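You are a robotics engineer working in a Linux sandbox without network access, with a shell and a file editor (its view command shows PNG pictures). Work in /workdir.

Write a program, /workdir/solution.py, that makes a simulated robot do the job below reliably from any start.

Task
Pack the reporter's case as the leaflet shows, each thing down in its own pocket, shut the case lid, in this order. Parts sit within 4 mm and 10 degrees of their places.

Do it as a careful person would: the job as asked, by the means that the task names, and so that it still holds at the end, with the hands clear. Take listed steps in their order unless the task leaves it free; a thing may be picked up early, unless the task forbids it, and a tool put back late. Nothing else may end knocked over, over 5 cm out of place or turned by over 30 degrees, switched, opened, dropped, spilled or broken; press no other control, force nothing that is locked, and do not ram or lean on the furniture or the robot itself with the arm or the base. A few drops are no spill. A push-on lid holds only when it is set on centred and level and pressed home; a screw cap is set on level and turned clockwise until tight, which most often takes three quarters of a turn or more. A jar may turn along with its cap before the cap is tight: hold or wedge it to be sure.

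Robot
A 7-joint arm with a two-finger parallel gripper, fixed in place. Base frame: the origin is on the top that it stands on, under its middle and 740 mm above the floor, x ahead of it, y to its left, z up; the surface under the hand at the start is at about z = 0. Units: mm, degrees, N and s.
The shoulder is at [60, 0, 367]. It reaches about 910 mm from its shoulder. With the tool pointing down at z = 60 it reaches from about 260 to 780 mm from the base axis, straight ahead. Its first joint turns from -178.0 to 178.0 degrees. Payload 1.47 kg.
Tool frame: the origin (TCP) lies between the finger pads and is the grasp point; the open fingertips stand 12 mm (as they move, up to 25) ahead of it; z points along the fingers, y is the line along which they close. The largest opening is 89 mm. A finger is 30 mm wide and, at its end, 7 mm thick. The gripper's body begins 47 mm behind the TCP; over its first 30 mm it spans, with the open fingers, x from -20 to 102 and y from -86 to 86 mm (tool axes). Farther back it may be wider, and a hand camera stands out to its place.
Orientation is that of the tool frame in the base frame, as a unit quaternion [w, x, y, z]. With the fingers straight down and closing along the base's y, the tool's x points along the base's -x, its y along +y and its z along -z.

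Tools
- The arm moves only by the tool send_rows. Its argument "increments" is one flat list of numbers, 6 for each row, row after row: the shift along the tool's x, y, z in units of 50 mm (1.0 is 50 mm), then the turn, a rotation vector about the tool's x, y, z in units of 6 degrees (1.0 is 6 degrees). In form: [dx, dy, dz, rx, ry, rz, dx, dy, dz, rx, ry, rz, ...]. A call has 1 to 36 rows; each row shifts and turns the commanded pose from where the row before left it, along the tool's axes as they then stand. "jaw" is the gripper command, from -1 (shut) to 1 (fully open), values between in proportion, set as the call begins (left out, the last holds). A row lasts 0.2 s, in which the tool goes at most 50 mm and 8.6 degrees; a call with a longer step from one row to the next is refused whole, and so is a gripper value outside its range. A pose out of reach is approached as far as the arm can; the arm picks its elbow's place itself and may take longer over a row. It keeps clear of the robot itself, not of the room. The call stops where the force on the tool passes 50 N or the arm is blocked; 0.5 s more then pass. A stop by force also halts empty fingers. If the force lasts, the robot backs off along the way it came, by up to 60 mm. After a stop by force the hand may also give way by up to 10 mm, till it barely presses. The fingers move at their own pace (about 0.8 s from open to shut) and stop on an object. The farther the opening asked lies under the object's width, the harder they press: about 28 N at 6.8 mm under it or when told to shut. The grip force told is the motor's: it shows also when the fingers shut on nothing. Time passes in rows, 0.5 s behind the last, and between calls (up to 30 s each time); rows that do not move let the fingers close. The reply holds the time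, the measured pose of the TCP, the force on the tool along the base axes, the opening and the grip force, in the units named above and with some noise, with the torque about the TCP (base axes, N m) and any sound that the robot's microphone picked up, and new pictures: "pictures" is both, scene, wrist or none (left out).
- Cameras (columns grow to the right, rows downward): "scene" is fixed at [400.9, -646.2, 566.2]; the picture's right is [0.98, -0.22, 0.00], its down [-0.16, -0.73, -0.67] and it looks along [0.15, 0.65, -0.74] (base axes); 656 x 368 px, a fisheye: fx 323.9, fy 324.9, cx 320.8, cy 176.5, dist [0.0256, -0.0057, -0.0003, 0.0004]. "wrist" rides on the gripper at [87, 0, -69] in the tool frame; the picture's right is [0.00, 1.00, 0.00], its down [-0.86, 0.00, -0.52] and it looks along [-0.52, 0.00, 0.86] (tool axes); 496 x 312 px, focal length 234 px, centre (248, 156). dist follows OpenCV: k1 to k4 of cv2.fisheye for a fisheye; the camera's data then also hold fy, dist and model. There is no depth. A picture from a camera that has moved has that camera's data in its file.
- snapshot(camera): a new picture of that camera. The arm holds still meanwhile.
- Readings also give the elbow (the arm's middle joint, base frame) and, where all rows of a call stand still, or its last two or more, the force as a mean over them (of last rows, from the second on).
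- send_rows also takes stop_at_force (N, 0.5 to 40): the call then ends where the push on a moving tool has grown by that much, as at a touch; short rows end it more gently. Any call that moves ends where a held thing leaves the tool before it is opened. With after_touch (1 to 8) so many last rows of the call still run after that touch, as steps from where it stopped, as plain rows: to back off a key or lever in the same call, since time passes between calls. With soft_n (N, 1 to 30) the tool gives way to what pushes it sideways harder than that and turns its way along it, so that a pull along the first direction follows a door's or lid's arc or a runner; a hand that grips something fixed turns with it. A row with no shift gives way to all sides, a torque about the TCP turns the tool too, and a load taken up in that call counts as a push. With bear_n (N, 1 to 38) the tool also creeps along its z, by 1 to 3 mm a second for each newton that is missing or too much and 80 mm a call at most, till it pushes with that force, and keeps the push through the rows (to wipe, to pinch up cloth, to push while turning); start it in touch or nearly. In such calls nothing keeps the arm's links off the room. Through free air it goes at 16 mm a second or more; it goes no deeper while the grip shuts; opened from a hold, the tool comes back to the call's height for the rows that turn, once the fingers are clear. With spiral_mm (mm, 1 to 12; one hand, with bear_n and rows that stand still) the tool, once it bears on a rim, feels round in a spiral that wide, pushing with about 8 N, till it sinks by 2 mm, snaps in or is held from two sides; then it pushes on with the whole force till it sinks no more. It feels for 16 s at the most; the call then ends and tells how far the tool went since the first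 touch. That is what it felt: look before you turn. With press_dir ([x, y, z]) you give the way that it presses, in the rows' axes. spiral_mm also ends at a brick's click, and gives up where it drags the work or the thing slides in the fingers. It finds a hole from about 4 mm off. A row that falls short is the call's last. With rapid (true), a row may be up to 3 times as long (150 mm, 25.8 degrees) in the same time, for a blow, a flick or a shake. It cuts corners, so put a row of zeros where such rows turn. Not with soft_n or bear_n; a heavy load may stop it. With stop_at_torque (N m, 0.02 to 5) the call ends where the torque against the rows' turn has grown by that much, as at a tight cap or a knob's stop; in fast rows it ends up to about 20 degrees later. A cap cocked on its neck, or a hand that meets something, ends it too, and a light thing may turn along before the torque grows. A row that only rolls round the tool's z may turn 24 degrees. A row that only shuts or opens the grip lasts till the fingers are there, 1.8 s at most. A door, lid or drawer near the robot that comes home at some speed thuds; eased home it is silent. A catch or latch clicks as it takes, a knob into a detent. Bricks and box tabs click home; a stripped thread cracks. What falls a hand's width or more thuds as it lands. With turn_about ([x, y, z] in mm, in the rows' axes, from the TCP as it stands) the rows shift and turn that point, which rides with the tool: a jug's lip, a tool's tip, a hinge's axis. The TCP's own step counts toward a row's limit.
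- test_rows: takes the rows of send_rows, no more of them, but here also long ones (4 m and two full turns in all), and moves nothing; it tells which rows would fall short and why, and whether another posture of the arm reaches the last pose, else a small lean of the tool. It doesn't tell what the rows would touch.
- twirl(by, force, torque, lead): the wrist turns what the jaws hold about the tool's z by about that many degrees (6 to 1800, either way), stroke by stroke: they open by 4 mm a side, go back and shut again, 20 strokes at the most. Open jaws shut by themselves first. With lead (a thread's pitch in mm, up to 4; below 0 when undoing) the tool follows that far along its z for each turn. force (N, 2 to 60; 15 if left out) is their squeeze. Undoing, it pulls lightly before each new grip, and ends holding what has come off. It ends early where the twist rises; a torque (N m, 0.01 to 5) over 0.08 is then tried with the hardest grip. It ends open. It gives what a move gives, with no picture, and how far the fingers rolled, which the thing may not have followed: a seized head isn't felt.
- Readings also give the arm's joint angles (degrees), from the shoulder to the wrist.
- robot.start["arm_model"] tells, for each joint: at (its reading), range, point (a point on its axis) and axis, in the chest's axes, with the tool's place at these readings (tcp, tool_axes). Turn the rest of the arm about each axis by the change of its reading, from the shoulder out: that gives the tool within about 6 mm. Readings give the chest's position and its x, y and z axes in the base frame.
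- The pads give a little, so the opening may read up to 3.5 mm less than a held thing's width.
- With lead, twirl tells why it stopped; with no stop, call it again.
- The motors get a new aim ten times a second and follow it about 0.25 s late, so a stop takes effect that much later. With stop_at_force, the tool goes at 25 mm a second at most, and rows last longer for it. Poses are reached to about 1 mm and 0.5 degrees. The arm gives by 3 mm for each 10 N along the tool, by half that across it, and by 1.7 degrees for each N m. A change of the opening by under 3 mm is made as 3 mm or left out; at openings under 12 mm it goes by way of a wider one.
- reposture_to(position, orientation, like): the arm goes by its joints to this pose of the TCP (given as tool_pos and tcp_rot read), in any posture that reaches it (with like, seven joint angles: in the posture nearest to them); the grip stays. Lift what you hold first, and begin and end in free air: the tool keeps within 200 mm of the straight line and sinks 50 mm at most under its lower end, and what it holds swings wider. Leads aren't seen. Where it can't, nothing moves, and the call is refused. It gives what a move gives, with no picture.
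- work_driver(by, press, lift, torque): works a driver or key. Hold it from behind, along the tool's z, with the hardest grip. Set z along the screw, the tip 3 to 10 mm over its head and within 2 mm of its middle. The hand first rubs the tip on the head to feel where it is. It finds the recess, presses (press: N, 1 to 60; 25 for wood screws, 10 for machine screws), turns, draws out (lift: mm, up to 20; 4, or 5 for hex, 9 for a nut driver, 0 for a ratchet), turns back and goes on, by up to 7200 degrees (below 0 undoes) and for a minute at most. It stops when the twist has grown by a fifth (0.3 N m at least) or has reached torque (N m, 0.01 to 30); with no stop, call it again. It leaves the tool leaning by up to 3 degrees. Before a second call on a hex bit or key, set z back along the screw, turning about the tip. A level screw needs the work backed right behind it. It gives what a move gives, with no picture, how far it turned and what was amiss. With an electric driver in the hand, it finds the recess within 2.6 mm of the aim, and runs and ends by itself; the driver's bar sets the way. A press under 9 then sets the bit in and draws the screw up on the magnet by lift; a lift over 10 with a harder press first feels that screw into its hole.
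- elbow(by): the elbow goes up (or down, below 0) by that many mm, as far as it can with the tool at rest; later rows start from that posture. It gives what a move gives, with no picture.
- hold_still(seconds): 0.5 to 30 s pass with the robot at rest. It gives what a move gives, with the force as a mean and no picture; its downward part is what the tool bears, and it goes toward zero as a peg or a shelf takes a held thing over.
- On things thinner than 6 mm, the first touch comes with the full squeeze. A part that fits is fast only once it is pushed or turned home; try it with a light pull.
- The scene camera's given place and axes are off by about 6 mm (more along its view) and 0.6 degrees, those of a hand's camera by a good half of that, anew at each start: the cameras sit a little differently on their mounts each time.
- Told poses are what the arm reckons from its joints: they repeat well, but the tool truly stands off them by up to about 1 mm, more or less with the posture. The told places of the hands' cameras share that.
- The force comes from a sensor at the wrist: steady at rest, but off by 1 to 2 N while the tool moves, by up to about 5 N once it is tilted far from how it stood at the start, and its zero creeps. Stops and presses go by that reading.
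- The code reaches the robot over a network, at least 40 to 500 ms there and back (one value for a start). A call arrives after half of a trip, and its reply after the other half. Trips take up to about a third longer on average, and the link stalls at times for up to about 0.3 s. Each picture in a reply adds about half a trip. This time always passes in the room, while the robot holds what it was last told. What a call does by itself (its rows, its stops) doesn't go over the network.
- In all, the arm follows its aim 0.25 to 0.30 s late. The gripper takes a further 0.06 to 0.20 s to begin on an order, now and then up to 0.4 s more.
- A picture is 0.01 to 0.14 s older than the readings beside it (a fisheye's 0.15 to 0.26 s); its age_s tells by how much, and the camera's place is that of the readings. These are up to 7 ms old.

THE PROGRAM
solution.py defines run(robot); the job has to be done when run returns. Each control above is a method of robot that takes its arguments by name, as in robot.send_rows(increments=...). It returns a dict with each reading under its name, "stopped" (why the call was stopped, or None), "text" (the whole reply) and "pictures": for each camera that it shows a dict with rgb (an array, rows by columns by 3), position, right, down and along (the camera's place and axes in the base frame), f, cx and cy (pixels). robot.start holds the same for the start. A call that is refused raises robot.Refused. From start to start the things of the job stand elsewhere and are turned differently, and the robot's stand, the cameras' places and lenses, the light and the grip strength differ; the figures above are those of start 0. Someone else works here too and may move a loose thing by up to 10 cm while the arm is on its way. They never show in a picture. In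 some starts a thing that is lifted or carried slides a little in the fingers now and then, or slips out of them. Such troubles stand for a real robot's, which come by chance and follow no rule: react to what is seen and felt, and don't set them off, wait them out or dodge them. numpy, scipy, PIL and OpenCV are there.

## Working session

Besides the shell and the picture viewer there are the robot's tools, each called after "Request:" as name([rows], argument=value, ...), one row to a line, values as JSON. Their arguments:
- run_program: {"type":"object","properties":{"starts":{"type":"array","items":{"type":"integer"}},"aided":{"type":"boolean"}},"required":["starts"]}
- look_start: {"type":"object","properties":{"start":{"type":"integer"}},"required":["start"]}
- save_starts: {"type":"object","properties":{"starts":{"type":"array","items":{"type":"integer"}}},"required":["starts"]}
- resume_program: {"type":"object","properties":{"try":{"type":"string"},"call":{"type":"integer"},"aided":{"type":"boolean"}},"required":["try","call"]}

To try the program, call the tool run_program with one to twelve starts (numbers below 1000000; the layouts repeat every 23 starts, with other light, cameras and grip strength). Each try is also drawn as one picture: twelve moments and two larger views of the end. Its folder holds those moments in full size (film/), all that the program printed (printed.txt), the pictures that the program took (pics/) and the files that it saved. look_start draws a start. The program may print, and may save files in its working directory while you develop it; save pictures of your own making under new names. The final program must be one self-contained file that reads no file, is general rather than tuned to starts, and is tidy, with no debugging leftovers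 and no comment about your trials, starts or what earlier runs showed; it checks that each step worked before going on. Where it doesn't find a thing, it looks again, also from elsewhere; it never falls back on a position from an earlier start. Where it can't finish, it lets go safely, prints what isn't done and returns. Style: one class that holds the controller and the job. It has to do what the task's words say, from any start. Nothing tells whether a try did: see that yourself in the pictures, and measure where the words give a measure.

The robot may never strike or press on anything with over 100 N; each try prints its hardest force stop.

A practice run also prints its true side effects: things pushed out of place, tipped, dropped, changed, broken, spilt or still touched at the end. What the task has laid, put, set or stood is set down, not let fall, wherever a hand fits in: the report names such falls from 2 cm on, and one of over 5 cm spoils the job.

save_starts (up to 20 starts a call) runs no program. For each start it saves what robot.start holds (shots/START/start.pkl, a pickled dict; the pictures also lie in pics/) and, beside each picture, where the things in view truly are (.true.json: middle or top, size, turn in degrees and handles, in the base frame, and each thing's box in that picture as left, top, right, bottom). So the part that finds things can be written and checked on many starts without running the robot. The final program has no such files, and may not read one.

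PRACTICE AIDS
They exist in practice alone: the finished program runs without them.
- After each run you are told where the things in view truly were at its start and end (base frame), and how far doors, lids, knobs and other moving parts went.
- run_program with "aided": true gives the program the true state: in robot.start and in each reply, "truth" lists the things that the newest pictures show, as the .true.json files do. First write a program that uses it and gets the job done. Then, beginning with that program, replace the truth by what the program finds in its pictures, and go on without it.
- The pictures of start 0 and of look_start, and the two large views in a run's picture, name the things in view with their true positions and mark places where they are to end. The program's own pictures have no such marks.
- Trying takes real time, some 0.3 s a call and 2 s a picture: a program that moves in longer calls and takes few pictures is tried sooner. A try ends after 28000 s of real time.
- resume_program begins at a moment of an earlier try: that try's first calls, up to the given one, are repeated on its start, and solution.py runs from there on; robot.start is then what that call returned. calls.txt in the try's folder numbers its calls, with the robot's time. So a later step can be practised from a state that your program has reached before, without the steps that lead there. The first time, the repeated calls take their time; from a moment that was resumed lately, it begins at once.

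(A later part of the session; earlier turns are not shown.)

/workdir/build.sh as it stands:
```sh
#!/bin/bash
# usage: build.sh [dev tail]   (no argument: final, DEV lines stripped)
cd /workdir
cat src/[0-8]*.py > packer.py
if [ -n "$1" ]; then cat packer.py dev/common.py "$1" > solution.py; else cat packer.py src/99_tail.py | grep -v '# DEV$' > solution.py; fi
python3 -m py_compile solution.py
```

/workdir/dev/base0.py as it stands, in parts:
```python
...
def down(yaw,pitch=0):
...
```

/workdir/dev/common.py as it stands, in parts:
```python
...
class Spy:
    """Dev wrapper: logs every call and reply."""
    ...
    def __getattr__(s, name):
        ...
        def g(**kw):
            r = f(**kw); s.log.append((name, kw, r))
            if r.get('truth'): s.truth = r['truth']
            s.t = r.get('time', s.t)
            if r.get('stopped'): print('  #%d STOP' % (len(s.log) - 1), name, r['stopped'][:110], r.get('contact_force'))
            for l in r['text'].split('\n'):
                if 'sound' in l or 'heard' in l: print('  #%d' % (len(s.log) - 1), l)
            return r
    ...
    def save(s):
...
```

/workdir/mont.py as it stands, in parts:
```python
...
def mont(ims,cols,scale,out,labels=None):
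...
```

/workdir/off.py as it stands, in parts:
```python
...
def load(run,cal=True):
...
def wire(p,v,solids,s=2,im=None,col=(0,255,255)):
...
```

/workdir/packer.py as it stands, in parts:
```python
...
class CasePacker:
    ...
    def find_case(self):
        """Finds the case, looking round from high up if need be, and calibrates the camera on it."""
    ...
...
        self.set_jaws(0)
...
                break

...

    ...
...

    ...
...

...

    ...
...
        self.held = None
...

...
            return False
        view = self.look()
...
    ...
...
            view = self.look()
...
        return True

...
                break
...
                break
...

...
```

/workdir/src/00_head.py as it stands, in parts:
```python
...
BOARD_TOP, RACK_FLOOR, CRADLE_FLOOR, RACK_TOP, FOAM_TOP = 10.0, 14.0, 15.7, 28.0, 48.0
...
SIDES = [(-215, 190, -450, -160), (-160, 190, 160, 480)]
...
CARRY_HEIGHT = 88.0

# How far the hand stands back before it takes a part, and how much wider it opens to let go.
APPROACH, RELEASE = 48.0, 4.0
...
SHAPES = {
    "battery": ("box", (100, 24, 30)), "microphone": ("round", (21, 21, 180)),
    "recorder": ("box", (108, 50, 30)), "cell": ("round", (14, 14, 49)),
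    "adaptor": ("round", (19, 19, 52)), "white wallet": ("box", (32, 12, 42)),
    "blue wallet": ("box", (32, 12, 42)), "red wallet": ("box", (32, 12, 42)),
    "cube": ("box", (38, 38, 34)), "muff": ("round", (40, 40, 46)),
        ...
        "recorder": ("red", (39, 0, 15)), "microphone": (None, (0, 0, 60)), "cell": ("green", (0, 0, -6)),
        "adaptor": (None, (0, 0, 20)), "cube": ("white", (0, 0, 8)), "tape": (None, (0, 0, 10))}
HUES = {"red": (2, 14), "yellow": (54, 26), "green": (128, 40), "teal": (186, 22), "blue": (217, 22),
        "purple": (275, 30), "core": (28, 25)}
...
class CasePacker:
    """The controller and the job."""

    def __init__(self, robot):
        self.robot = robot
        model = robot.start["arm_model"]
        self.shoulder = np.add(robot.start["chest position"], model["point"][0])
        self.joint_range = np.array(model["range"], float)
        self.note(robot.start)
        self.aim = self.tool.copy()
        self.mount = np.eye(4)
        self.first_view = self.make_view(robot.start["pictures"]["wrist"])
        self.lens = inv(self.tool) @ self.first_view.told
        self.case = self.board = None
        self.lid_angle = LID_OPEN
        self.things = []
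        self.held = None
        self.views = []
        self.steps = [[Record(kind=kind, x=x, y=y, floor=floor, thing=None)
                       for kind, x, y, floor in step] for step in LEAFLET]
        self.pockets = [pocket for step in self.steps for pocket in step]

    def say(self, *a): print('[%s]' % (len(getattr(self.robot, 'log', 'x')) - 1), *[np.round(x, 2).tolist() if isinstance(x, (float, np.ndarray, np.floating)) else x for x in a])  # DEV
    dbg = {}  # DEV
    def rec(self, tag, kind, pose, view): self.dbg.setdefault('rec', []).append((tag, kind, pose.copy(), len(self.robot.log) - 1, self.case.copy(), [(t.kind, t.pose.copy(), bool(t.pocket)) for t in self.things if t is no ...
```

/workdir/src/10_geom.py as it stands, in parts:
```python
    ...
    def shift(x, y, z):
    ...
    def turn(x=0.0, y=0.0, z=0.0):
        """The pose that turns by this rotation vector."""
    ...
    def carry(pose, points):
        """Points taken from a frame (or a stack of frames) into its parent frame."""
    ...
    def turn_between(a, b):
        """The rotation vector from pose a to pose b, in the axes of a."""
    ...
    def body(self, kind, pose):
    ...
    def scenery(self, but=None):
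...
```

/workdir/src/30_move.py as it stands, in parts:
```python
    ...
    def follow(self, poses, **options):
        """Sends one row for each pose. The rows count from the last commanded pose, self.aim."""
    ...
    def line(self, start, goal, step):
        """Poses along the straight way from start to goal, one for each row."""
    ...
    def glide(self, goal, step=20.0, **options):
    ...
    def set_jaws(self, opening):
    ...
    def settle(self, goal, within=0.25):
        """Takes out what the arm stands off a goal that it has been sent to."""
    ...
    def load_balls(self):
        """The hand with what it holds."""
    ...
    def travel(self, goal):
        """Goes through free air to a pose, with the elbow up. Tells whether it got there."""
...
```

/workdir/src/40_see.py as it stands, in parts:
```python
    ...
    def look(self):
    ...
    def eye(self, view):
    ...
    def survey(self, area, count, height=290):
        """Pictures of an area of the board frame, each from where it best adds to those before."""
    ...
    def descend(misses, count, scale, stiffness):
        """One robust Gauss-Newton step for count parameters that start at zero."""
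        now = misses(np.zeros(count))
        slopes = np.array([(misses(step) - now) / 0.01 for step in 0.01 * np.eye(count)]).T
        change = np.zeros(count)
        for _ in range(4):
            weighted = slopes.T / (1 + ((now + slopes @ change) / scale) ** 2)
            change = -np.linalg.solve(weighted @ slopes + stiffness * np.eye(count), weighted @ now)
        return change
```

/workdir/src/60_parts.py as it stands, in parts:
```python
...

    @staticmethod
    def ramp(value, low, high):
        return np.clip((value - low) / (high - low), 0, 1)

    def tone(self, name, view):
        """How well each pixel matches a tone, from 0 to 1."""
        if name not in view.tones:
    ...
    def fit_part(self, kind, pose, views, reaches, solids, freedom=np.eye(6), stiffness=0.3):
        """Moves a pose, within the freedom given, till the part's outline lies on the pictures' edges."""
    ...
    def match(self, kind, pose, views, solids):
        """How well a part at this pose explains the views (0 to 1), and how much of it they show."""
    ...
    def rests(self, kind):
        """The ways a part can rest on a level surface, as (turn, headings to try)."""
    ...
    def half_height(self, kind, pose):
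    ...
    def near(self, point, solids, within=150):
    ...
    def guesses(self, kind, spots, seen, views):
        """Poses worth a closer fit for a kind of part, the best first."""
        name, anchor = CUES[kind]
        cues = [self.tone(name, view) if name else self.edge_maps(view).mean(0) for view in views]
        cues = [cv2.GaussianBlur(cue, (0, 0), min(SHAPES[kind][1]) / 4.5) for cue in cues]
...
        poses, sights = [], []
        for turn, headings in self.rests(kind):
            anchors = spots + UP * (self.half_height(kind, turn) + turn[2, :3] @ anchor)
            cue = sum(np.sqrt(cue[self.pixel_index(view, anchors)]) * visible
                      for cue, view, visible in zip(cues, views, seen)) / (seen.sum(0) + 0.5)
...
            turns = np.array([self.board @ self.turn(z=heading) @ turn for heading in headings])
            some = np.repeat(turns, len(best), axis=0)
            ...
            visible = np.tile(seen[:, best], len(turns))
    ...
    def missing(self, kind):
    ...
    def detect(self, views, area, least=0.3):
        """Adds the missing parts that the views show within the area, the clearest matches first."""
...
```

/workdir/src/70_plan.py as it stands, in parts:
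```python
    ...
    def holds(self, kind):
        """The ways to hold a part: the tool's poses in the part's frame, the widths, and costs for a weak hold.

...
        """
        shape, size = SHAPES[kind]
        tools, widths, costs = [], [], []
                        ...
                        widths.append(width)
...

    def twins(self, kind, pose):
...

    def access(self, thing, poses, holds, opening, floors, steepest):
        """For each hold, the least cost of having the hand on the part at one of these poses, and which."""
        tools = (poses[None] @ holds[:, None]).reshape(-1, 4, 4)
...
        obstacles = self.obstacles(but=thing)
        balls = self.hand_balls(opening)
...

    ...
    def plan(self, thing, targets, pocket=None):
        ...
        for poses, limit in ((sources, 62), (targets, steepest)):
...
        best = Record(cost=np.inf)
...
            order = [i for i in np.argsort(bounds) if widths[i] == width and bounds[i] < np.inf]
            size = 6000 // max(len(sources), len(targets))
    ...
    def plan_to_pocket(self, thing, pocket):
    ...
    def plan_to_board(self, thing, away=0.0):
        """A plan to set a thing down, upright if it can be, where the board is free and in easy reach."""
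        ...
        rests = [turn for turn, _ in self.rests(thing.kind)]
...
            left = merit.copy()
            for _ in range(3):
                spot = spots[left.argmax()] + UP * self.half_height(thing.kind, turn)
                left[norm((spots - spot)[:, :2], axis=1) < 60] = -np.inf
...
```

```bash
cd /workdir && python3 - <<'E'
s=open('src/60_parts.py').read()
a=s.index("            order = np.argsort(-cue)\n");b=s.index("            turns = np.array([self.board")
s=s[:a]+'''            order = np.lexsort((-cue, patches))
            leaders = order[np.arange(len(order)) - np.searchsorted(patches[order], patches[order]) < 30]
            best = leaders[np.argsort(-cue[leaders])[:300 + 200 * self.missing(kind) if name in HUES else 2500]]
'''+s[b:]
s=s.replace('''        poses, sights = [], []
        for turn, headings''','''        patches = np.unique(spots // (30, 30, 1), axis=0, return_inverse=True)[1].ravel()
        poses, sights = [], []
        for turn, headings''')
open('src/60_parts.py','w').write(s)
s=open('src/70_plan.py').read()
s=s.replace('''        return np.array(tools), np.array(widths), np.array(costs)
''','''        tools, widths, costs = np.array(tools), np.array(widths), np.array(costs)
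        found = [(tools, widths, costs)]
        for roll in (-28, -21, -14, -7, 7, 14, 21, 28) if size[0] > 60 else ():
            width = 2 * self.half_height(kind, self.turn(x=90 - abs(roll)))
            found.append((self.turn(x=roll) @ tools, 0 * widths + width, costs + 15 + abs(roll)))
        return [np.concatenate(column) for column in zip(*found)]
''')
s=s.replace('''        """The ways to hold a part: the tool's poses in the part's frame, the widths, and costs for a weak hold."""
''','''        """The ways to hold a part: the tool's poses in the part's frame, the widths, and costs for a weak hold.

        A long box can also be held askew, by its edges, which is good enough to fetch it from far away.
        """
''')
s=s.replace('''        tilt = np.degrees(np.arccos(np.clip(-tools[:, 2, 2], -1, 1)))
        costs = np.where(tilt < steepest, 25 * (tilt / steepest) ** 2, np.inf)
''','''        costs = self.lean_cost(-tools[:, 2, 2], steepest)
''')
s=s.replace('''    def access(''','''    @staticmethod
    def lean_cost(cosine, steepest):
        lean = np.degrees(np.arccos(np.clip(cosine, -1, 1))) / steepest
        return np.where(lean < 1, 20 * lean ** 2 + 5 * lean, np.inf)

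    def access(''')
s=s.replace('''            tilt = np.degrees(np.arccos(np.clip((-poses[:, 2, :3] @ holds[:, :3, 2].T).max(0), -1, 1)))
            bounds += np.where(tilt < limit, 25 * (tilt / limit) ** 2, np.inf)
''','''            bounds += self.lean_cost((-poses[:, 2, :3] @ holds[:, :3, 2].T).max(0), limit)
''')
s=s.replace("        for width in np.unique(widths):\n","        for width in np.intersect1d(widths, SHAPES[thing.kind][1] if pocket else widths):\n")
s=s.replace("        for turn in rests if thing.pose[2, 2] < -0.5 or away else rests[:1]:\n","        for turn in rests:\n")
s=s.replace("            for _ in range(4):\n                spot","            for _ in range(3):\n                spot")
open('src/70_plan.py','w').write(s)
E
cat > src/80_job.py <<'E'
    # ------------------------------------------------------------------ keeping track of things

    def search(self, place=None):
        """Looks for the missing parts: round a place if one is given, then everywhere, near and far."""
        rounds = [([(area, 5) for area in SIDES], 290), ([(area, 6) for area in SIDES] + [(EVERYWHERE, 5)], 230),
                  ([(EVERYWHERE, 10)], 380)]
        if place is not None:
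            x, y, _ = self.carry(inv(self.board), place)
            rounds.insert(0, ([((x - 140, x + 140, y - 140, y + 140), 4)], 260))
        self.set_jaws(0)
        for areas, height in rounds:
            views = [view for area, count in areas for view in self.survey(area, count, height)]
            self.track_case(views)
            bounds = np.array([area for area, _ in areas])
            self.detect(views, np.where([0, 1, 0, 1], bounds.max(0), bounds.min(0)))
            self.say('search', len(views), 'missing', list(filter(self.missing, SHAPES)))  # DEV
            if not any(map(self.missing, SHAPES)):
                break

    def forget(self, thing):
        """Drops what was known of a part that isn't where it was, and looks for it again."""
        self.say('forget', thing.kind)  # DEV
        self.things = [other for other in self.things if other is not thing]
        if thing.pocket:
            thing.pocket.thing = None
        self.search(thing.pose[:3, 3])

    def track_case(self, views):
        pass

    def gone(self, thing, view):
        """Whether the view shows a part's place, but not the part."""
        score, shown = self.match(thing.kind, thing.pose, [view], self.scenery(but=thing))
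        return shown > 0.7 and score < 0.15

    # ------------------------------------------------------------------ taking and putting

    def touch(self, goal, force=5.0):
        """Goes gently towards the goal. Returns how far short of it a touch has stopped the tool."""
        stopped = self.glide(goal, 5.0, stop_at_force=force)["stopped"]
        return norm(self.tool[:3, 3] - goal[:3, 3]) if stopped else 0.0

    def rise(self):
        """Lifts the hand straight up till it, or what it holds, is above all parts."""
        lowest = self.carry(self.tool, self.load_balls()[:, :3])[:, 2].min()
        if lowest < CARRY_HEIGHT - 3:
            eased = self.shift(0, 0, min(12, CARRY_HEIGHT - lowest)) @ self.aim
            self.follow(self.line(self.aim, eased, 6)
                        + self.line(eased, self.shift(0, 0, CARRY_HEIGHT - lowest) @ self.aim, 20))

    def holding(self, plan):
        return min(plan.width, SHAPES[self.held.kind][1][1] + 20) - 9 < self.opening < plan.width + 2.5

    def let_go(self, opening):
        """Opens the jaws and draws the hand back."""
        self.set_jaws(opening)
        self.held = None
        self.follow(self.line(self.aim, self.aim @ self.shift(0, 0, -APPROACH), 12))

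    def take(self, thing, plan):
        """Looks at a part from close by, grips it and lifts it. Tells whether the hand now holds it."""
        hold = inv(thing.pose) @ plan.source @ plan.hold
        self.set_jaws(plan.opening)
        if not self.travel(thing.pose @ hold @ self.shift(0, 0, -APPROACH)):
            return False
        view = self.look()
        solids = self.near(thing.pose[:3, 3], self.scenery(but=thing))
        if thing.level:
            pose = self.fit_part(thing.kind, thing.pose, [view], (5, 3, 2), solids, np.eye(6)[[0, 1, 5]])
        else:
            pose = self.fit_part(thing.kind, thing.pose, thing.views + [view], (3, 2, 2), solids)
            pose = self.fit_part(thing.kind, pose, [view], (4, 2), solids, np.eye(6)[:2])
        score, shown = self.match(thing.kind, pose, [view], solids)
        self.say('take', thing.kind, 'cost', plan.cost, 'd', pose[:3, 3] - thing.pose[:3, 3], self.turn_between(thing.pose, pose)[2], 'score', score, shown)  # DEV
        self.rec('take', thing.kind, pose, view)  # DEV
        moved = [other for other in self.things if other is not thing and not other.pocket and self.gone(other, view)]
        if score < 0.25 or moved:
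            self.forget(thing if score < 0.25 else moved[0])
            return False
        thing.pose = pose
        goal = pose @ hold
        self.glide(goal @ self.shift(0, 0, -APPROACH))
        if self.touch(goal) > 3:
            self.glide(goal @ self.shift(0, 0, -APPROACH), 12)
            self.forget(thing)
            return False
        self.settle(goal)
        thing.grip = inv(hold)
        self.set_jaws(0)
        self.held = thing
        self.say(' grip', self.opening, self.force)  # DEV
        if thing.pocket:
            thing.pocket.thing = thing.pocket = None
        if self.holding(plan):
            self.rise()
        if not self.holding(plan):
            self.let_go(plan.opening)
            self.forget(thing)
        return self.held is not None

    def put(self, thing, plan):
        """Carries the held part to its target and sets it down. Tells whether it got there."""
        thing.grip = inv(plan.hold)
        target = plan.target
        foot = target[2, 3] - self.half_height(thing.kind, target)
        if not self.travel(self.shift(0, 0, CARRY_HEIGHT - foot) @ target @ inv(thing.grip)) or not self.holding(plan):
            raise RuntimeError("lost")
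        if plan.pocket:
            hover = self.shift(0, 0, FOAM_TOP + 7 - foot) @ target @ inv(thing.grip)
            self.rec('high', thing.kind, self.tool @ thing.grip, self.look())  # DEV
            self.glide(hover, 12)
            self.settle(hover)
            view = self.look()
            self.rec('hover', thing.kind, self.tool @ thing.grip, view)  # DEV
        self.touch(self.shift(0, 0, -12) @ target @ inv(thing.grip))
        thing.pose = self.tool @ thing.grip
        self.say(' put', 'off', self.case[:3, :3].T @ (thing.pose[:3, 3] - target[:3, 3]), self.force, self.opening)  # DEV
        self.let_go(plan.width + RELEASE)
        thing.pose, thing.level, thing.views = target, True, []
        if plan.pocket:
            thing.pocket, plan.pocket.thing = plan.pocket, thing
        self.rec('after', thing.kind, thing.pose, self.look())  # DEV
        return True

    def fill(self, pocket):
        """Brings a part of the right kind into the pocket, by way of the board if need be."""
        for _ in range(5):
            loose = [thing for thing in self.things if thing.kind == pocket.kind and not thing.pocket]
            if pocket.thing or not loose:
                break
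            options = [(self.plan_to_pocket(thing, pocket), thing) for thing in loose]
            if not any(plan for plan, _ in options):
                options = [(self.plan_to_board(thing), thing) for thing in loose]
            if not any(plan for plan, _ in options):
                break
            plan, thing = min(options, key=lambda option: option[0].cost if option[0] else np.inf)
            if self.take(thing, plan):
                self.put(thing, plan)
        return pocket.thing is not None

    def do_job(self):
        self.find_case()
        self.search()
        for pocket in self.pockets:
            self.fill(pocket)
E
python3 - <<'E'
h=open('/workdir/src/00_head.py').read()
h=h.replace("CARRY_HEIGHT = 88.0\n","EVERYWHERE = (-280, 200, -560, 560)\nCARRY_HEIGHT = 88.0\n")
h=h.replace("    dbg = {}  # DEV\n","    dbg = {}  # DEV\n    def rec(self, tag, kind, pose, view): self.dbg.setdefault('rec', []).append((tag, kind, pose.copy(), len(self.robot.log) - 1, self.case.copy(), [(t.kind, t.pose.copy(), bool(t.pocket)) for t in self.things if t is not self.held]))  # DEV\n")
open('/workdir/src/00_head.py','w').write(h)
E
cat > dev/full.py <<'E'
def run(robot):
    robot = Spy(robot); p = CasePacker(robot); t0 = _time.time()
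    try:
        p.do_job()
    except Exception:
        traceback.print_exc()
    finally:
        robot.save(); pickle.dump((p.board, p.mount), open('cal2.pkl', 'wb')); pickle.dump(p.dbg.get('rec'), open('rec.pkl', 'wb'))
        print('END t=%.0f calls=%d real=%.0f' % (robot.t, len(robot.log), _time.time() - t0))
E
export OMP_NUM_THREADS=1; python3 t_det.py 0 1 10 20; python3 t_plan.py 1 4 12 10; ./build.sh dev/full.py
```

```text
start0 48s batt:55,(yaw-2)/0 micr:65,/0 reco:55,/45 cell:81(E1.6),57,50,55,/22 adap:48,59,53,/21 whit:90,/59 blue:79,/0 red :92(E1.3),/43 cube:85(?),/0 muff:88,/0 pod:83,/0 tape:80,/0 
start1 49s batt:60,/0 micr:52(E1.4),/12 reco:74,/40 cell:52,63(E1.4),72,45(E1.3),/17 adap:66,63(E1.3),58,/29 whit:86(E1.4),/51 blue:81(E1.4),/0 red :88,/45 cube:52(E2.6),/0 muff:92(E1.4),/0 pod:78(E1.4),/0 tape:83,/0 
start10 48s batt:66,/0 micr:64,/27 reco:40(BAD),(yaw44)/19 cell:63,66,61,46,/0 adap:82,68,74(E1.4),/34 whit:96,/51 blue:70,/22 red :93,/21 cube:89t21,/0 muff:95,/0 pod:91(E1.3)t23,/0 tape:83,/32 
start20 48s batt:74(E2.4),/0 micr:67,/0 reco:50t20,/23 cell:68,71,66,78,/21 adap:70,68,65,/39 whit:86,/53 blue:85,/0 red :82,/49 cube:46(?),/0 muff:85,/0 pod:83,/0 tape:85,/0 
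start1 batt:11(t0/0) micr:29(t0/0) reco:STAGE 36(t10/10)>7(t0/0) [7s] cell:10(t0/0) cell:9(t0/0) cell:9(t0/0) cell:9(t0/0) adap:10(t7/7) adap:16(t8/7 j2 8 j4 165) adap:STAGE 10(t12/8)>NONE [7s] whit:10(t8/7) blue:17(t7/7 j2 16 j4 151) red :14(t8/7 j2 11 j4 159) cube:STAGE 33(t45/45)>9(t7/7) muff:18(t7/7) pod:22(t0/0) tape:29(t15/15) 33s
start4 batt:8(t0/0) micr:29(t0/0) reco:18(t7/8) cell:19(t15/15) cell:STAGE 8(t10/0)>NONE [7s] cell:10(t0/0) cell:9(t0/0) adap:STAGE 42(t30/60)>9(t0/0) adap:10(t8/8) adap:12(t8/7 j2 14 j4 153) whit:8(t0/0) blue:10(t7/8) red :11(t8/8) cube:8(t0/0) muff:18(t8/7) pod:22(t7/7) tape:28(t11/15) 29s
start10 batt:11(t8/7) micr:STAGE 22(t0/0 narrow)>30(t20/0) reco:STAGE 43(t14/14)>10(t7/7) [47s] cell:8(t0/0) cell:8(t0/0) cell:12(t7/7) cell:15(t8/8) adap:8(t0/0) adap:6(t0/0) adap:6(t0/0) whit:10(t0/0) blue:13(t8/7 j2 15 j4 153) red :10(t8/7) cube:11(t22/0) muff:16(t0/0) pod:20(t16/7) tape:28(t7/7) 63s
start12 batt:19(t15/15) micr:27(t0/0) reco:STAGE 50(t24/24)>12(t7/7) [37s] cell:8(t0/0) cell:8(t0/0) cell:9(t0/0) cell:12(t8/7) adap:9(t0/0) adap:11(t8/7) adap:14(t8/7 j2 11 j4 158) whit:7(t0/0) blue:7(t0/0) red :15(t7/7 j2 13 j4 157) cube:9(t0/0) muff:14(t0/0) pod:16(t0/0) tape:28(t15/15) 53s
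```

```bash
cd /workdir && sed -i 's/"cube": ("white", (0, 0, 8))/"cube": (None, (0, 0, 15))/' src/00_head.py && export OMP_NUM_THREADS=1; python3 t_det.py 1 20 | grep -o 'cube[^ ]*'; ./build.sh dev/full.py
```

```text
cube:52(E2.7),/0
cube:MISS/0
```

Request:
run_program(starts=[3], aided=true)

```text
start 3: the program ran to its end; ended at 1025 s after 608 calls; force stops 1, the hardest at 60 N; side effects: none; picture: runs/008_start3/film.png
truly, at the start (base frame, mm): field recorder middle [530.0, -560.0, 25.0], turned -180.0 degrees; interview microphone middle [329.0, -520.0, 26.0], turned 90.0 degrees; teal battery pack middle [405.0, -525.0, 25.0], turned 90.0 degrees; green spare cell middle [195.0, -612.0, 7.0], turned 92.0 degrees; green spare cell middle [370.0, -438.0, 35.0], turned -38.0 degrees; green spare cell middle [257.0, -406.0, 35.0], turned 30.0 degrees; green spare cell middle [229.0, -535.0, 35.0], turned 152.0 degrees; barrel adaptor middle [357.0, 133.0, 36.0], turned 71.0 degrees; barrel adaptor middle [297.0, -22.0, 36.0], turned -37.0 degrees; barrel adaptor middle [447.0, 74.0, 36.0], turned 127.0 degrees; red card wallet middle [343.0, -51.0, 31.0], turned 48.0 degrees; blue card wallet middle [481.0, -45.0, 31.0], turned 23.0 degrees; white card wallet middle [298.0, 101.0, 31.0], turned 142.0 degrees; gaffer tape roll middle [399.0, 14.0, 23.0], turned 20.0 degrees; purple earphone pod middle [534.0, 173.0, 20.0], turned 151.0 degrees; yellow wind muff middle [533.0, -6.0, 33.0], turned -95.0 degrees
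truly, at the end (base frame, mm): field recorder middle [443.0, -322.0, 49.0], turned 90.0 degrees; interview microphone middle [329.0, -286.0, 45.0], turned 90.0 degrees; teal battery pack middle [380.0, -320.0, 49.0], turned 90.0 degrees; green spare cell middle [195.0, -612.0, 7.0], turned 92.0 degrees; green spare cell middle [399.0, -237.0, 43.0], turned 132.0 degrees; green spare cell middle [257.0, -406.0, 35.0], turned 30.0 degrees; green spare cell middle [369.0, -237.0, 43.0], turned 17.0 degrees; barrel adaptor middle [414.0, -199.0, 44.0], turned 53.0 degrees; barrel adaptor middle [454.0, -200.0, 44.0], turned -27.0 degrees; barrel adaptor middle [373.0, -199.0, 44.0], turned 17.0 degrees; red card wallet middle [318.0, -163.0, 61.0], turned 83.0 degrees; blue card wallet middle [379.0, -162.0, 57.0], turned 90.0 degrees; white card wallet middle [454.0, -162.0, 60.0], turned 90.0 degrees; gaffer tape roll middle [342.0, -162.0, 74.0], turned 61.0 degrees; purple earphone pod middle [327.0, -110.0, 50.0], turned -143.0 degrees; yellow wind muff middle [533.0, -5.0, 33.0], turned -94.0 degrees
 [0.2, -0.1, -0.4] 12.1
[408] take blue wallet cost 9.62 d [-0.32, 0.24, 0.0] -0.45 score 0.75 1.0
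[414]  grip 12.1 [0.0, 0.2, -1.1]
  #423 STOP send_rows stopped in row 2: the force on the tool changed by as much as was asked; the commanded pose now lies on the ro [-1.3, 0.9, 3.6]
[423]  put off [0.88, -0.06, 29.16] [-1.3, 0.9, 3.6] 12.1
[429] take red wallet cost 14.47 d [0.29, -0.21, 0.0] 1.16 score 0.79 0.96
[435]  grip 12.1 [0.3, -0.1, -0.9]
  #444 STOP send_rows stopped in row 2: the force on the tool changed by as much as was asked; the commanded pose now lies on the ro [-0.7, -0.1, 2.1]
[444]  put off [1.38, -0.11, 27.18] [-0.7, -0.1, 2.1] 12.1
[450] take cube cost 9.4 d [-0.13, 0.45, 0.0] 0.29 score 0.86 1.0
[456]  grip 38.0 [0.1, 0.1, -0.6]
  #465 STOP send_rows stopped in row 7: the force on the tool changed by as much as was asked; the commanded pose now lies on the ro [0.6, -0.4, -0.7]
[465]  put off [0.57, -0.26, -0.02] [0.6, -0.4, -0.7] 38.0
[471] take muff cost 17.39 d [-0.74, 0.49, 0.0] 0.01 score 0.86 1.0
[477]  grip 23.9 [-1.6, -0.7, 4.2]
[479] forget muff
[488] search 4 missing []
[491] take muff cost 17.38 d [-0.61, -0.54, 0.0] 0.0 score 0.84 1.0
[497]  grip 23.9 [-0.1, 0.0, 1.4]
[499] forget muff
[508] search 4 missing []
[511] take muff cost 17.38 d [-0.5, -0.68, 0.0] 0.01 score 0.84 1.0
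[515]  grip 24.5 [-0.2, 0.0, 1.8]
[517] forget muff
[526] search 4 missing []
[529] take muff cost 17.37 d [-0.95, -0.58, 0.0] 0.0 score 0.85 1.0
[535]  grip 23.6 [-0.2, -0.2, 1.7]
[537] forget muff
[546] search 4 missing []
[549] take muff cost 17.37 d [-0.87, -0.62, 0.0] 0.0 score 0.85 1.0
[555]  grip 23.6 [-0.6, -0.3, 2.4]
[557] forget muff
[566] search 4 missing []
[569] take pod cost 24.15 d [-0.33, 0.33, -0.02] 0.0 score 0.95 1.0
[575]  grip 39.2 [0.3, 0.0, -1.3]
  #584 STOP send_rows stopped in row 6: the force on the tool changed by as much as was asked; the commanded pose now lies on the ro [0.7, 0.0, -0.5]
[584]  put off [0.82, 0.0, 1.27] [0.7, 0.0, -0.5] 39.2
[590] take tape cost 29.44 d [0.46, -0.46, 0.0] 0.0 score 0.83 1.0
[596]  grip 41.2 [0.4, -0.3, -0.8]
  #602 STOP send_rows stopped in row 1: the force on the tool passed its limit at 60 N (the readings are from after the stop); the c [1.6, 0.0, -0.6]
  #605 STOP send_rows stopped in row 2: the force on the tool changed by as much as was asked; the commanded pose now lies on the ro [1.0, 1.1, 1.9]
[605]  put off [9.18, -0.75, 25.73] [1.0, 1.1, 1.9] 40.3
END t=1025 calls=609 real=1028
```

```bash
cd /workdir && sed -i "s/r\['stopped'\]\[:110\]/r['stopped'][8:].replace('the force on the tool changed by as much as was asked','touch')[:70].split(';')[0]/" dev/common.py; grep -v 'STOP.*as much' runs/008_start3/printed.txt | head -64 | cut -c1-200
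```

```text
[7] case [384.72, -234.59] -0.19 mount [0.86, -0.87, 6.93] [0.09, -0.34, 0.26] 0.88 4
[28] search 10 missing []
[31] take battery cost 7.8 d [0.07, -0.2, 0.0] -1.78 score 0.0 1.0
[31] forget battery
[40] search 4 missing []
[43] take battery cost 11.24 d [-0.09, 0.37, 0.0] -0.12 score 0.77 1.0
[49]  grip 23.9 [-0.2, 1.8, 0.5]
[56]  put off [-0.26, 0.32, 0.35] [0.8, 0.1, -1.4] 23.9
[62] take microphone cost 28.69 d [-0.42, -0.79, 0.0] -0.0 score 0.82 0.87
[68]  grip 20.9 [1.6, 0.3, -1.2]
[77]  put off [0.48, -0.37, -0.39] [0.2, 0.0, -2.0] 20.9
[83] take recorder cost 16.91 d [0.42, -0.07, 0.0] 0.11 score 0.87 1.0
[89]  grip 50.0 [0.2, 0.0, -0.7]
[98]  put off [-0.1, -0.92, 0.68] [0.1, 0.1, -3.3] 50.0
[104] take cell cost 9.51 d [-0.13, -1.28, 0.0] 0.0 score 0.69 1.0
[110]  grip 14.0 [0.0, -0.1, -1.0]
[119]  put off [-0.03, 0.21, -1.53] [0.5, 0.1, -1.1] 13.7
[125] take cell cost 8.96 d [-0.26, -0.43, 0.0] 0.0 score 0.74 1.0
[131]  grip 14.0 [0.0, -0.1, -0.9]
[139]  put off [0.72, 0.39, -2.23] [0.6, -0.3, -0.4] 14.0
[146] take cell cost 19.2 d [-1.17, -0.32, 0.0] 0.0 score 0.78 1.0
[149] forget cell
[161] search 4 missing []
[165] take cell cost 19.2 d [-0.74, -0.16, 0.0] 0.0 score 0.73 0.98
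[168] forget cell
[180] search 4 missing []
[184] take cell cost 19.2 d [-0.81, 1.13, 0.0] 0.0 score 0.8 1.0
[187] forget cell
[199] search 4 missing []
[203] take cell cost 19.2 d [-0.98, 0.65, 0.0] 0.0 score 0.32 1.0
[206] forget cell
[218] search 4 missing []
[222] take cell cost 19.2 d [-0.84, 0.56, 0.0] 0.0 score 0.8 1.0
[225] forget cell
[237] search 4 missing []
[241] take cell cost 19.2 d [-0.69, 0.57, 0.0] 0.0 score 0.79 1.0
[244] forget cell
[256] search 4 missing []
[260] take cell cost 19.2 d [-0.68, 0.71, 0.0] 0.0 score 0.79 1.0
[263] forget cell
[275] search 4 missing []
[279] take cell cost 19.2 d [-0.52, 0.74, 0.0] 0.0 score 0.8 1.0
[282] forget cell
[294] search 4 missing []
[298] take cell cost 19.2 d [-0.58, 0.73, 0.0] 0.0 score 0.8 1.0
[301] forget cell
[313] search 4 missing []
[317] take cell cost 19.2 d [-0.84, 0.82, 0.0] 0.0 score 0.79 1.0
[320] forget cell
[332] search 4 missing []
[335] take adaptor cost 9.58 d [0.75, 0.18, 0.0] 0.0 score 0.7 1.0
[341]  grip 18.7 [0.2, -0.1, -1.0]
[348]  put off [-0.5, 0.26, -1.96] [0.0, 0.2, -0.5] 18.7
[354] take adaptor cost 10.73 d [0.61, -0.22, 0.0] 0.0 score 0.77 1.0
[360]  grip 18.7 [0.2, 0.7, -0.8]
[367]  put off [-0.43, 0.55, -2.13] [-0.8, 0.2, 0.0] 18.7
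[373] take adaptor cost 17.15 d [0.39, -0.45, 0.0] 0.0 score 0.82 0.94
[376]  grip 18.7 [0.2, 0.0, -0.6]
[383]  put off [0.09, 0.23, -2.21] [-0.1, 0.5, -0.4] 18.7
[389] take white wallet cost 16.83 d [-0.17, -0.38, 0.0] -1.3 score 0.93 0.91
[395]  grip 12.1 [0.3, 0.3, -1.2]
[402]  put off [-0.12, -0.11, 24.88] [0.2, -0.1, -0.4] 12.1
[408] take blue wallet cost 9.62 d [-0.32, 0.24, 0.0] -0.45 score 0.75 1.0
[414]  grip 12.1 [0.0, 0.2, -1.1]
```

View /workdir/runs/008_start3/film.png

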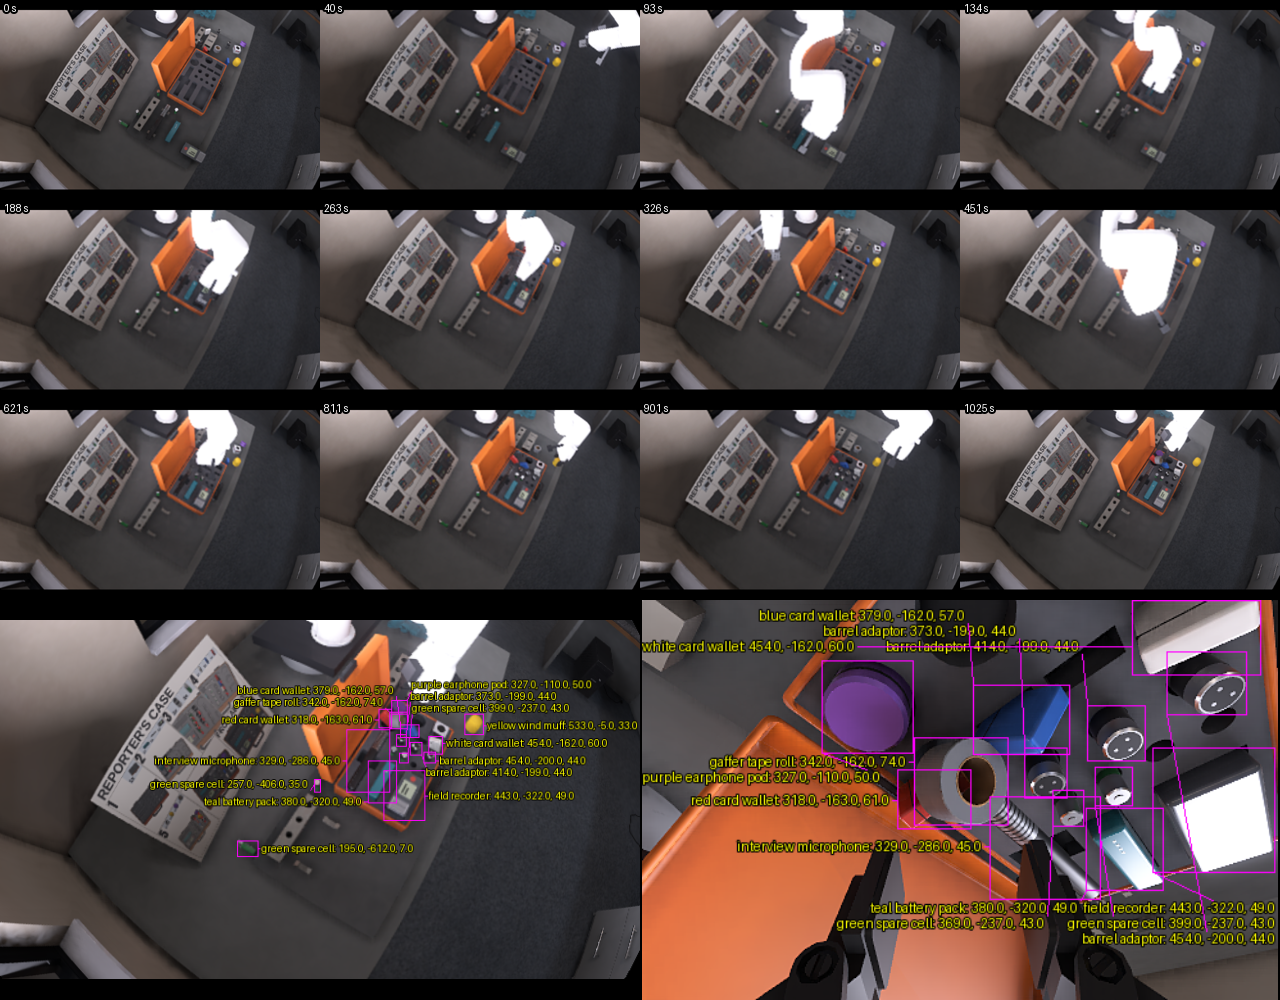

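```bash
cd /workdir
cat > t_rec.py <<'E'
from off import *
import sys
r=glob.glob('runs/'+sys.argv[1]+'*')[0]
p,V,T=load(r);R={x[3]:x for x in pickle.load(open(r+'/rec.pkl','rb'))};V={v.i:v for v in V}
ims=[];lab=[]
for a in sys.argv[2:]:
    for i in ([i for i in V if int(a.split('-')[0])<=i<=int(a.split('-')[-1])] if a[0].isdigit() else [i for i,x in R.items() if all(w in x[0]+x[1] for w in a.split(':'))]):
        so=[]
        if i in R: so=[p.body(R[i][1],R[i][2])]
        ims.append(wire(p,V[i],so,1.2));lab.append('%d %s'%(i,R[i][0] if i in R else ''))
mont(ims,3,1,'v/a.png',lab)
E
OMP_NUM_THREADS=1 python3 t_rec.py 008 31 146 389-426; grep -n '#14[78]\|#16[67]' runs/008_start3/printed.txt; python3 - <<'E'
import pickle
L=pickle.load(open('/workdir/runs/008_start3/log.pkl','rb'))
for i in list(range(144,150))+list(range(396,404))+list(range(419,425)):
    n,kw,r=L[i];print(i,n,len(kw.get('increments',[]))//6,r['time'],r['tool_pos'],r['contact_force'],r['torque'],r['joint angles'],r['grip_width'])
print(L[148][2]['text'])
E
```

```text
27:  #148 STOP send_rows stopped in row 10: the force on the tool changed by as much as was asked; the commanded pose now lies on the r [0.7, -1.1, -1.0]
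31:  #167 STOP send_rows stopped in row 10: the force on the tool changed by as much as was asked; the commanded pose now lies on the r [0.7, -0.5, -0.6]
144 reposture_to 0 272.3 [423.4, -430.6, 129.6] [0.3, 0.2, -1.1] [0.01, 0.02, 0.0] [-52.4, 41.3, -1.0, 90.0, 11.2, 61.6, 30.3] 23.9
145 reposture_to 0 274.4 [257.9, -430.7, 113.6] [0.4, 0.0, -1.1] [0.04, 0.03, 0.01] [-65.9, 29.6, -1.7, 113.0, 8.4, 51.9, 16.6] 23.9
146 send_rows 1 275.3 [257.9, -430.7, 113.6] [0.3, 0.0, -1.1] [0.04, 0.02, 0.0] [-65.9, 29.6, -1.7, 113.0, 8.4, 51.9, 16.6] 23.9
147 send_rows 1 277.2 [256.8, -431.1, 114.7] [0.3, 0.1, -1.2] [0.03, 0.02, 0.01] [-66.0, 29.5, -1.8, 112.9, 8.4, 52.0, 16.5] 23.9
148 send_rows 10 279.9 [256.8, -422.1, 78.1] [0.7, -1.1, -1.0] [0.13, 0.05, 0.0] [-65.6, 33.2, -1.6, 114.4, 9.3, 47.1, 15.8] 23.9
149 send_rows 4 281.4 [256.3, -429.6, 114.7] [-0.1, 0.3, -1.0] [-0.01, -0.04, -0.01] [-65.3, 29.0, -2.5, 113.9, 8.7, 51.1, 16.3] 23.9
396 send_rows 6 697.6 [303.6, 108.2, 141.6] [0.0, 0.3, -1.3] [-0.08, 0.01, -0.01] [28.2, -6.0, -0.5, 157.8, -9.1, 42.4, 163.5] 12.1
397 reposture_to 0 700.2 [467.0, -160.9, 141.5] [0.3, 0.3, -0.9] [-0.05, 0.04, 0.0] [-17.8, 20.7, -1.7, 121.6, -5.6, 51.9, 164.8] 12.1
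398 send_rows 1 701.9 [466.5, -162.2, 141.4] [0.2, -0.1, -1.1] [0.01, 0.04, -0.01] [-17.9, 20.8, -1.8, 121.6, -5.6, 51.9, 164.6] 12.1
399 send_rows 3 703.2 [466.7, -162.0, 108.5] [0.4, 0.3, -1.2] [-0.06, 0.05, 0.01] [-17.6, 25.1, -2.1, 121.8, -5.6, 47.4, 164.9] 12.1
400 send_rows 1 704.1 [466.8, -162.0, 108.9] [0.3, 0.3, -1.1] [-0.04, 0.05, 0.01] [-17.6, 25.0, -2.1, 121.8, -5.6, 47.4, 164.9] 12.1
401 send_rows 1 705.0 [466.8, -162.0, 108.8] [0.2, 0.4, -1.0] [-0.06, 0.04, 0.01] [-17.6, 25.0, -2.1, 121.8, -5.6, 47.4, 164.9] 12.1
402 send_rows 9 706.4 [466.6, -161.9, 104.7] [0.2, -0.1, -0.4] [0.03, 0.07, -0.01] [-17.5, 25.6, -2.2, 121.9, -5.6, 46.8, 164.9] 12.1
403 send_rows 1 707.5 [466.5, -161.8, 104.5] [0.2, 0.1, -1.2] [-0.02, 0.04, 0.0] [-17.5, 25.6, -2.2, 121.9, -5.6, 46.8, 164.9] 16.0
419 send_rows 1 732.3 [416.6, -162.6, 104.8] [-14.6, -0.7, 28.2] [0.16, 0.17, 0.0] [-23.2, 15.5, -0.3, 139.3, -5.6, 31.9, -18.1] 12.1
420 send_rows 1 733.2 [417.0, -162.4, 104.5] [-12.5, -1.8, 24.3] [-0.06, 0.13, -0.04] [-23.1, 15.7, -0.3, 139.0, -5.8, 32.3, -18.1] 12.1
421 send_rows 1 734.1 [417.0, -162.1, 104.8] [-11.6, -2.4, 22.0] [-0.08, 0.13, -0.07] [-23.0, 15.6, -0.3, 139.0, -5.8, 32.4, -18.0] 12.1
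422 send_rows 1 735.0 [417.2, -162.0, 105.0] [-11.4, -1.9, 22.2] [-0.06, 0.11, -0.05] [-23.1, 15.6, -0.3, 139.0, -5.8, 32.4, -18.0] 12.1
423 send_rows 7 736.2 [417.7, -161.7, 105.9] [-1.3, 0.9, 3.6] [0.04, -0.01, 0.01] [-23.1, 15.5, -0.2, 139.0, -5.6, 32.5, -18.3] 12.1
424 send_rows 1 739.1 [418.2, -161.3, 107.7] [0.7, -0.1, -0.2] [-0.02, 0.05, -0.01] [-23.0, 15.2, -0.2, 138.9, -5.7, 32.8, -18.0] 16.0
time: 279.9
tool_pos: [256.8, -422.1, 78.1]
tcp_rot: [0.095, -0.7, 0.702, 0.096]
contact_force: [0.7, -1.1, -1.0]
torque: [0.13, 0.05, 0.0]
grip_width: 23.9
grip_force: 0.1
joint angles: [-65.6, 33.2, -1.6, 114.4, 9.3, 47.1, 15.8]
elbow: [143.1, -187.2, 582.9]
joints allow a turn about the tool's z of: [190.0, -230.0]
chest position: [-0.0, 0.1, 366.9]
chest axes: [[1.0, 0.0, 0.0], [0.0, 1.0, 0.0], [0.0, 0.0, 1.0]]
stopped in row 10: the force on the tool changed by as much as was asked; the commanded pose now lies on the row's line, as far along as the tool got
```

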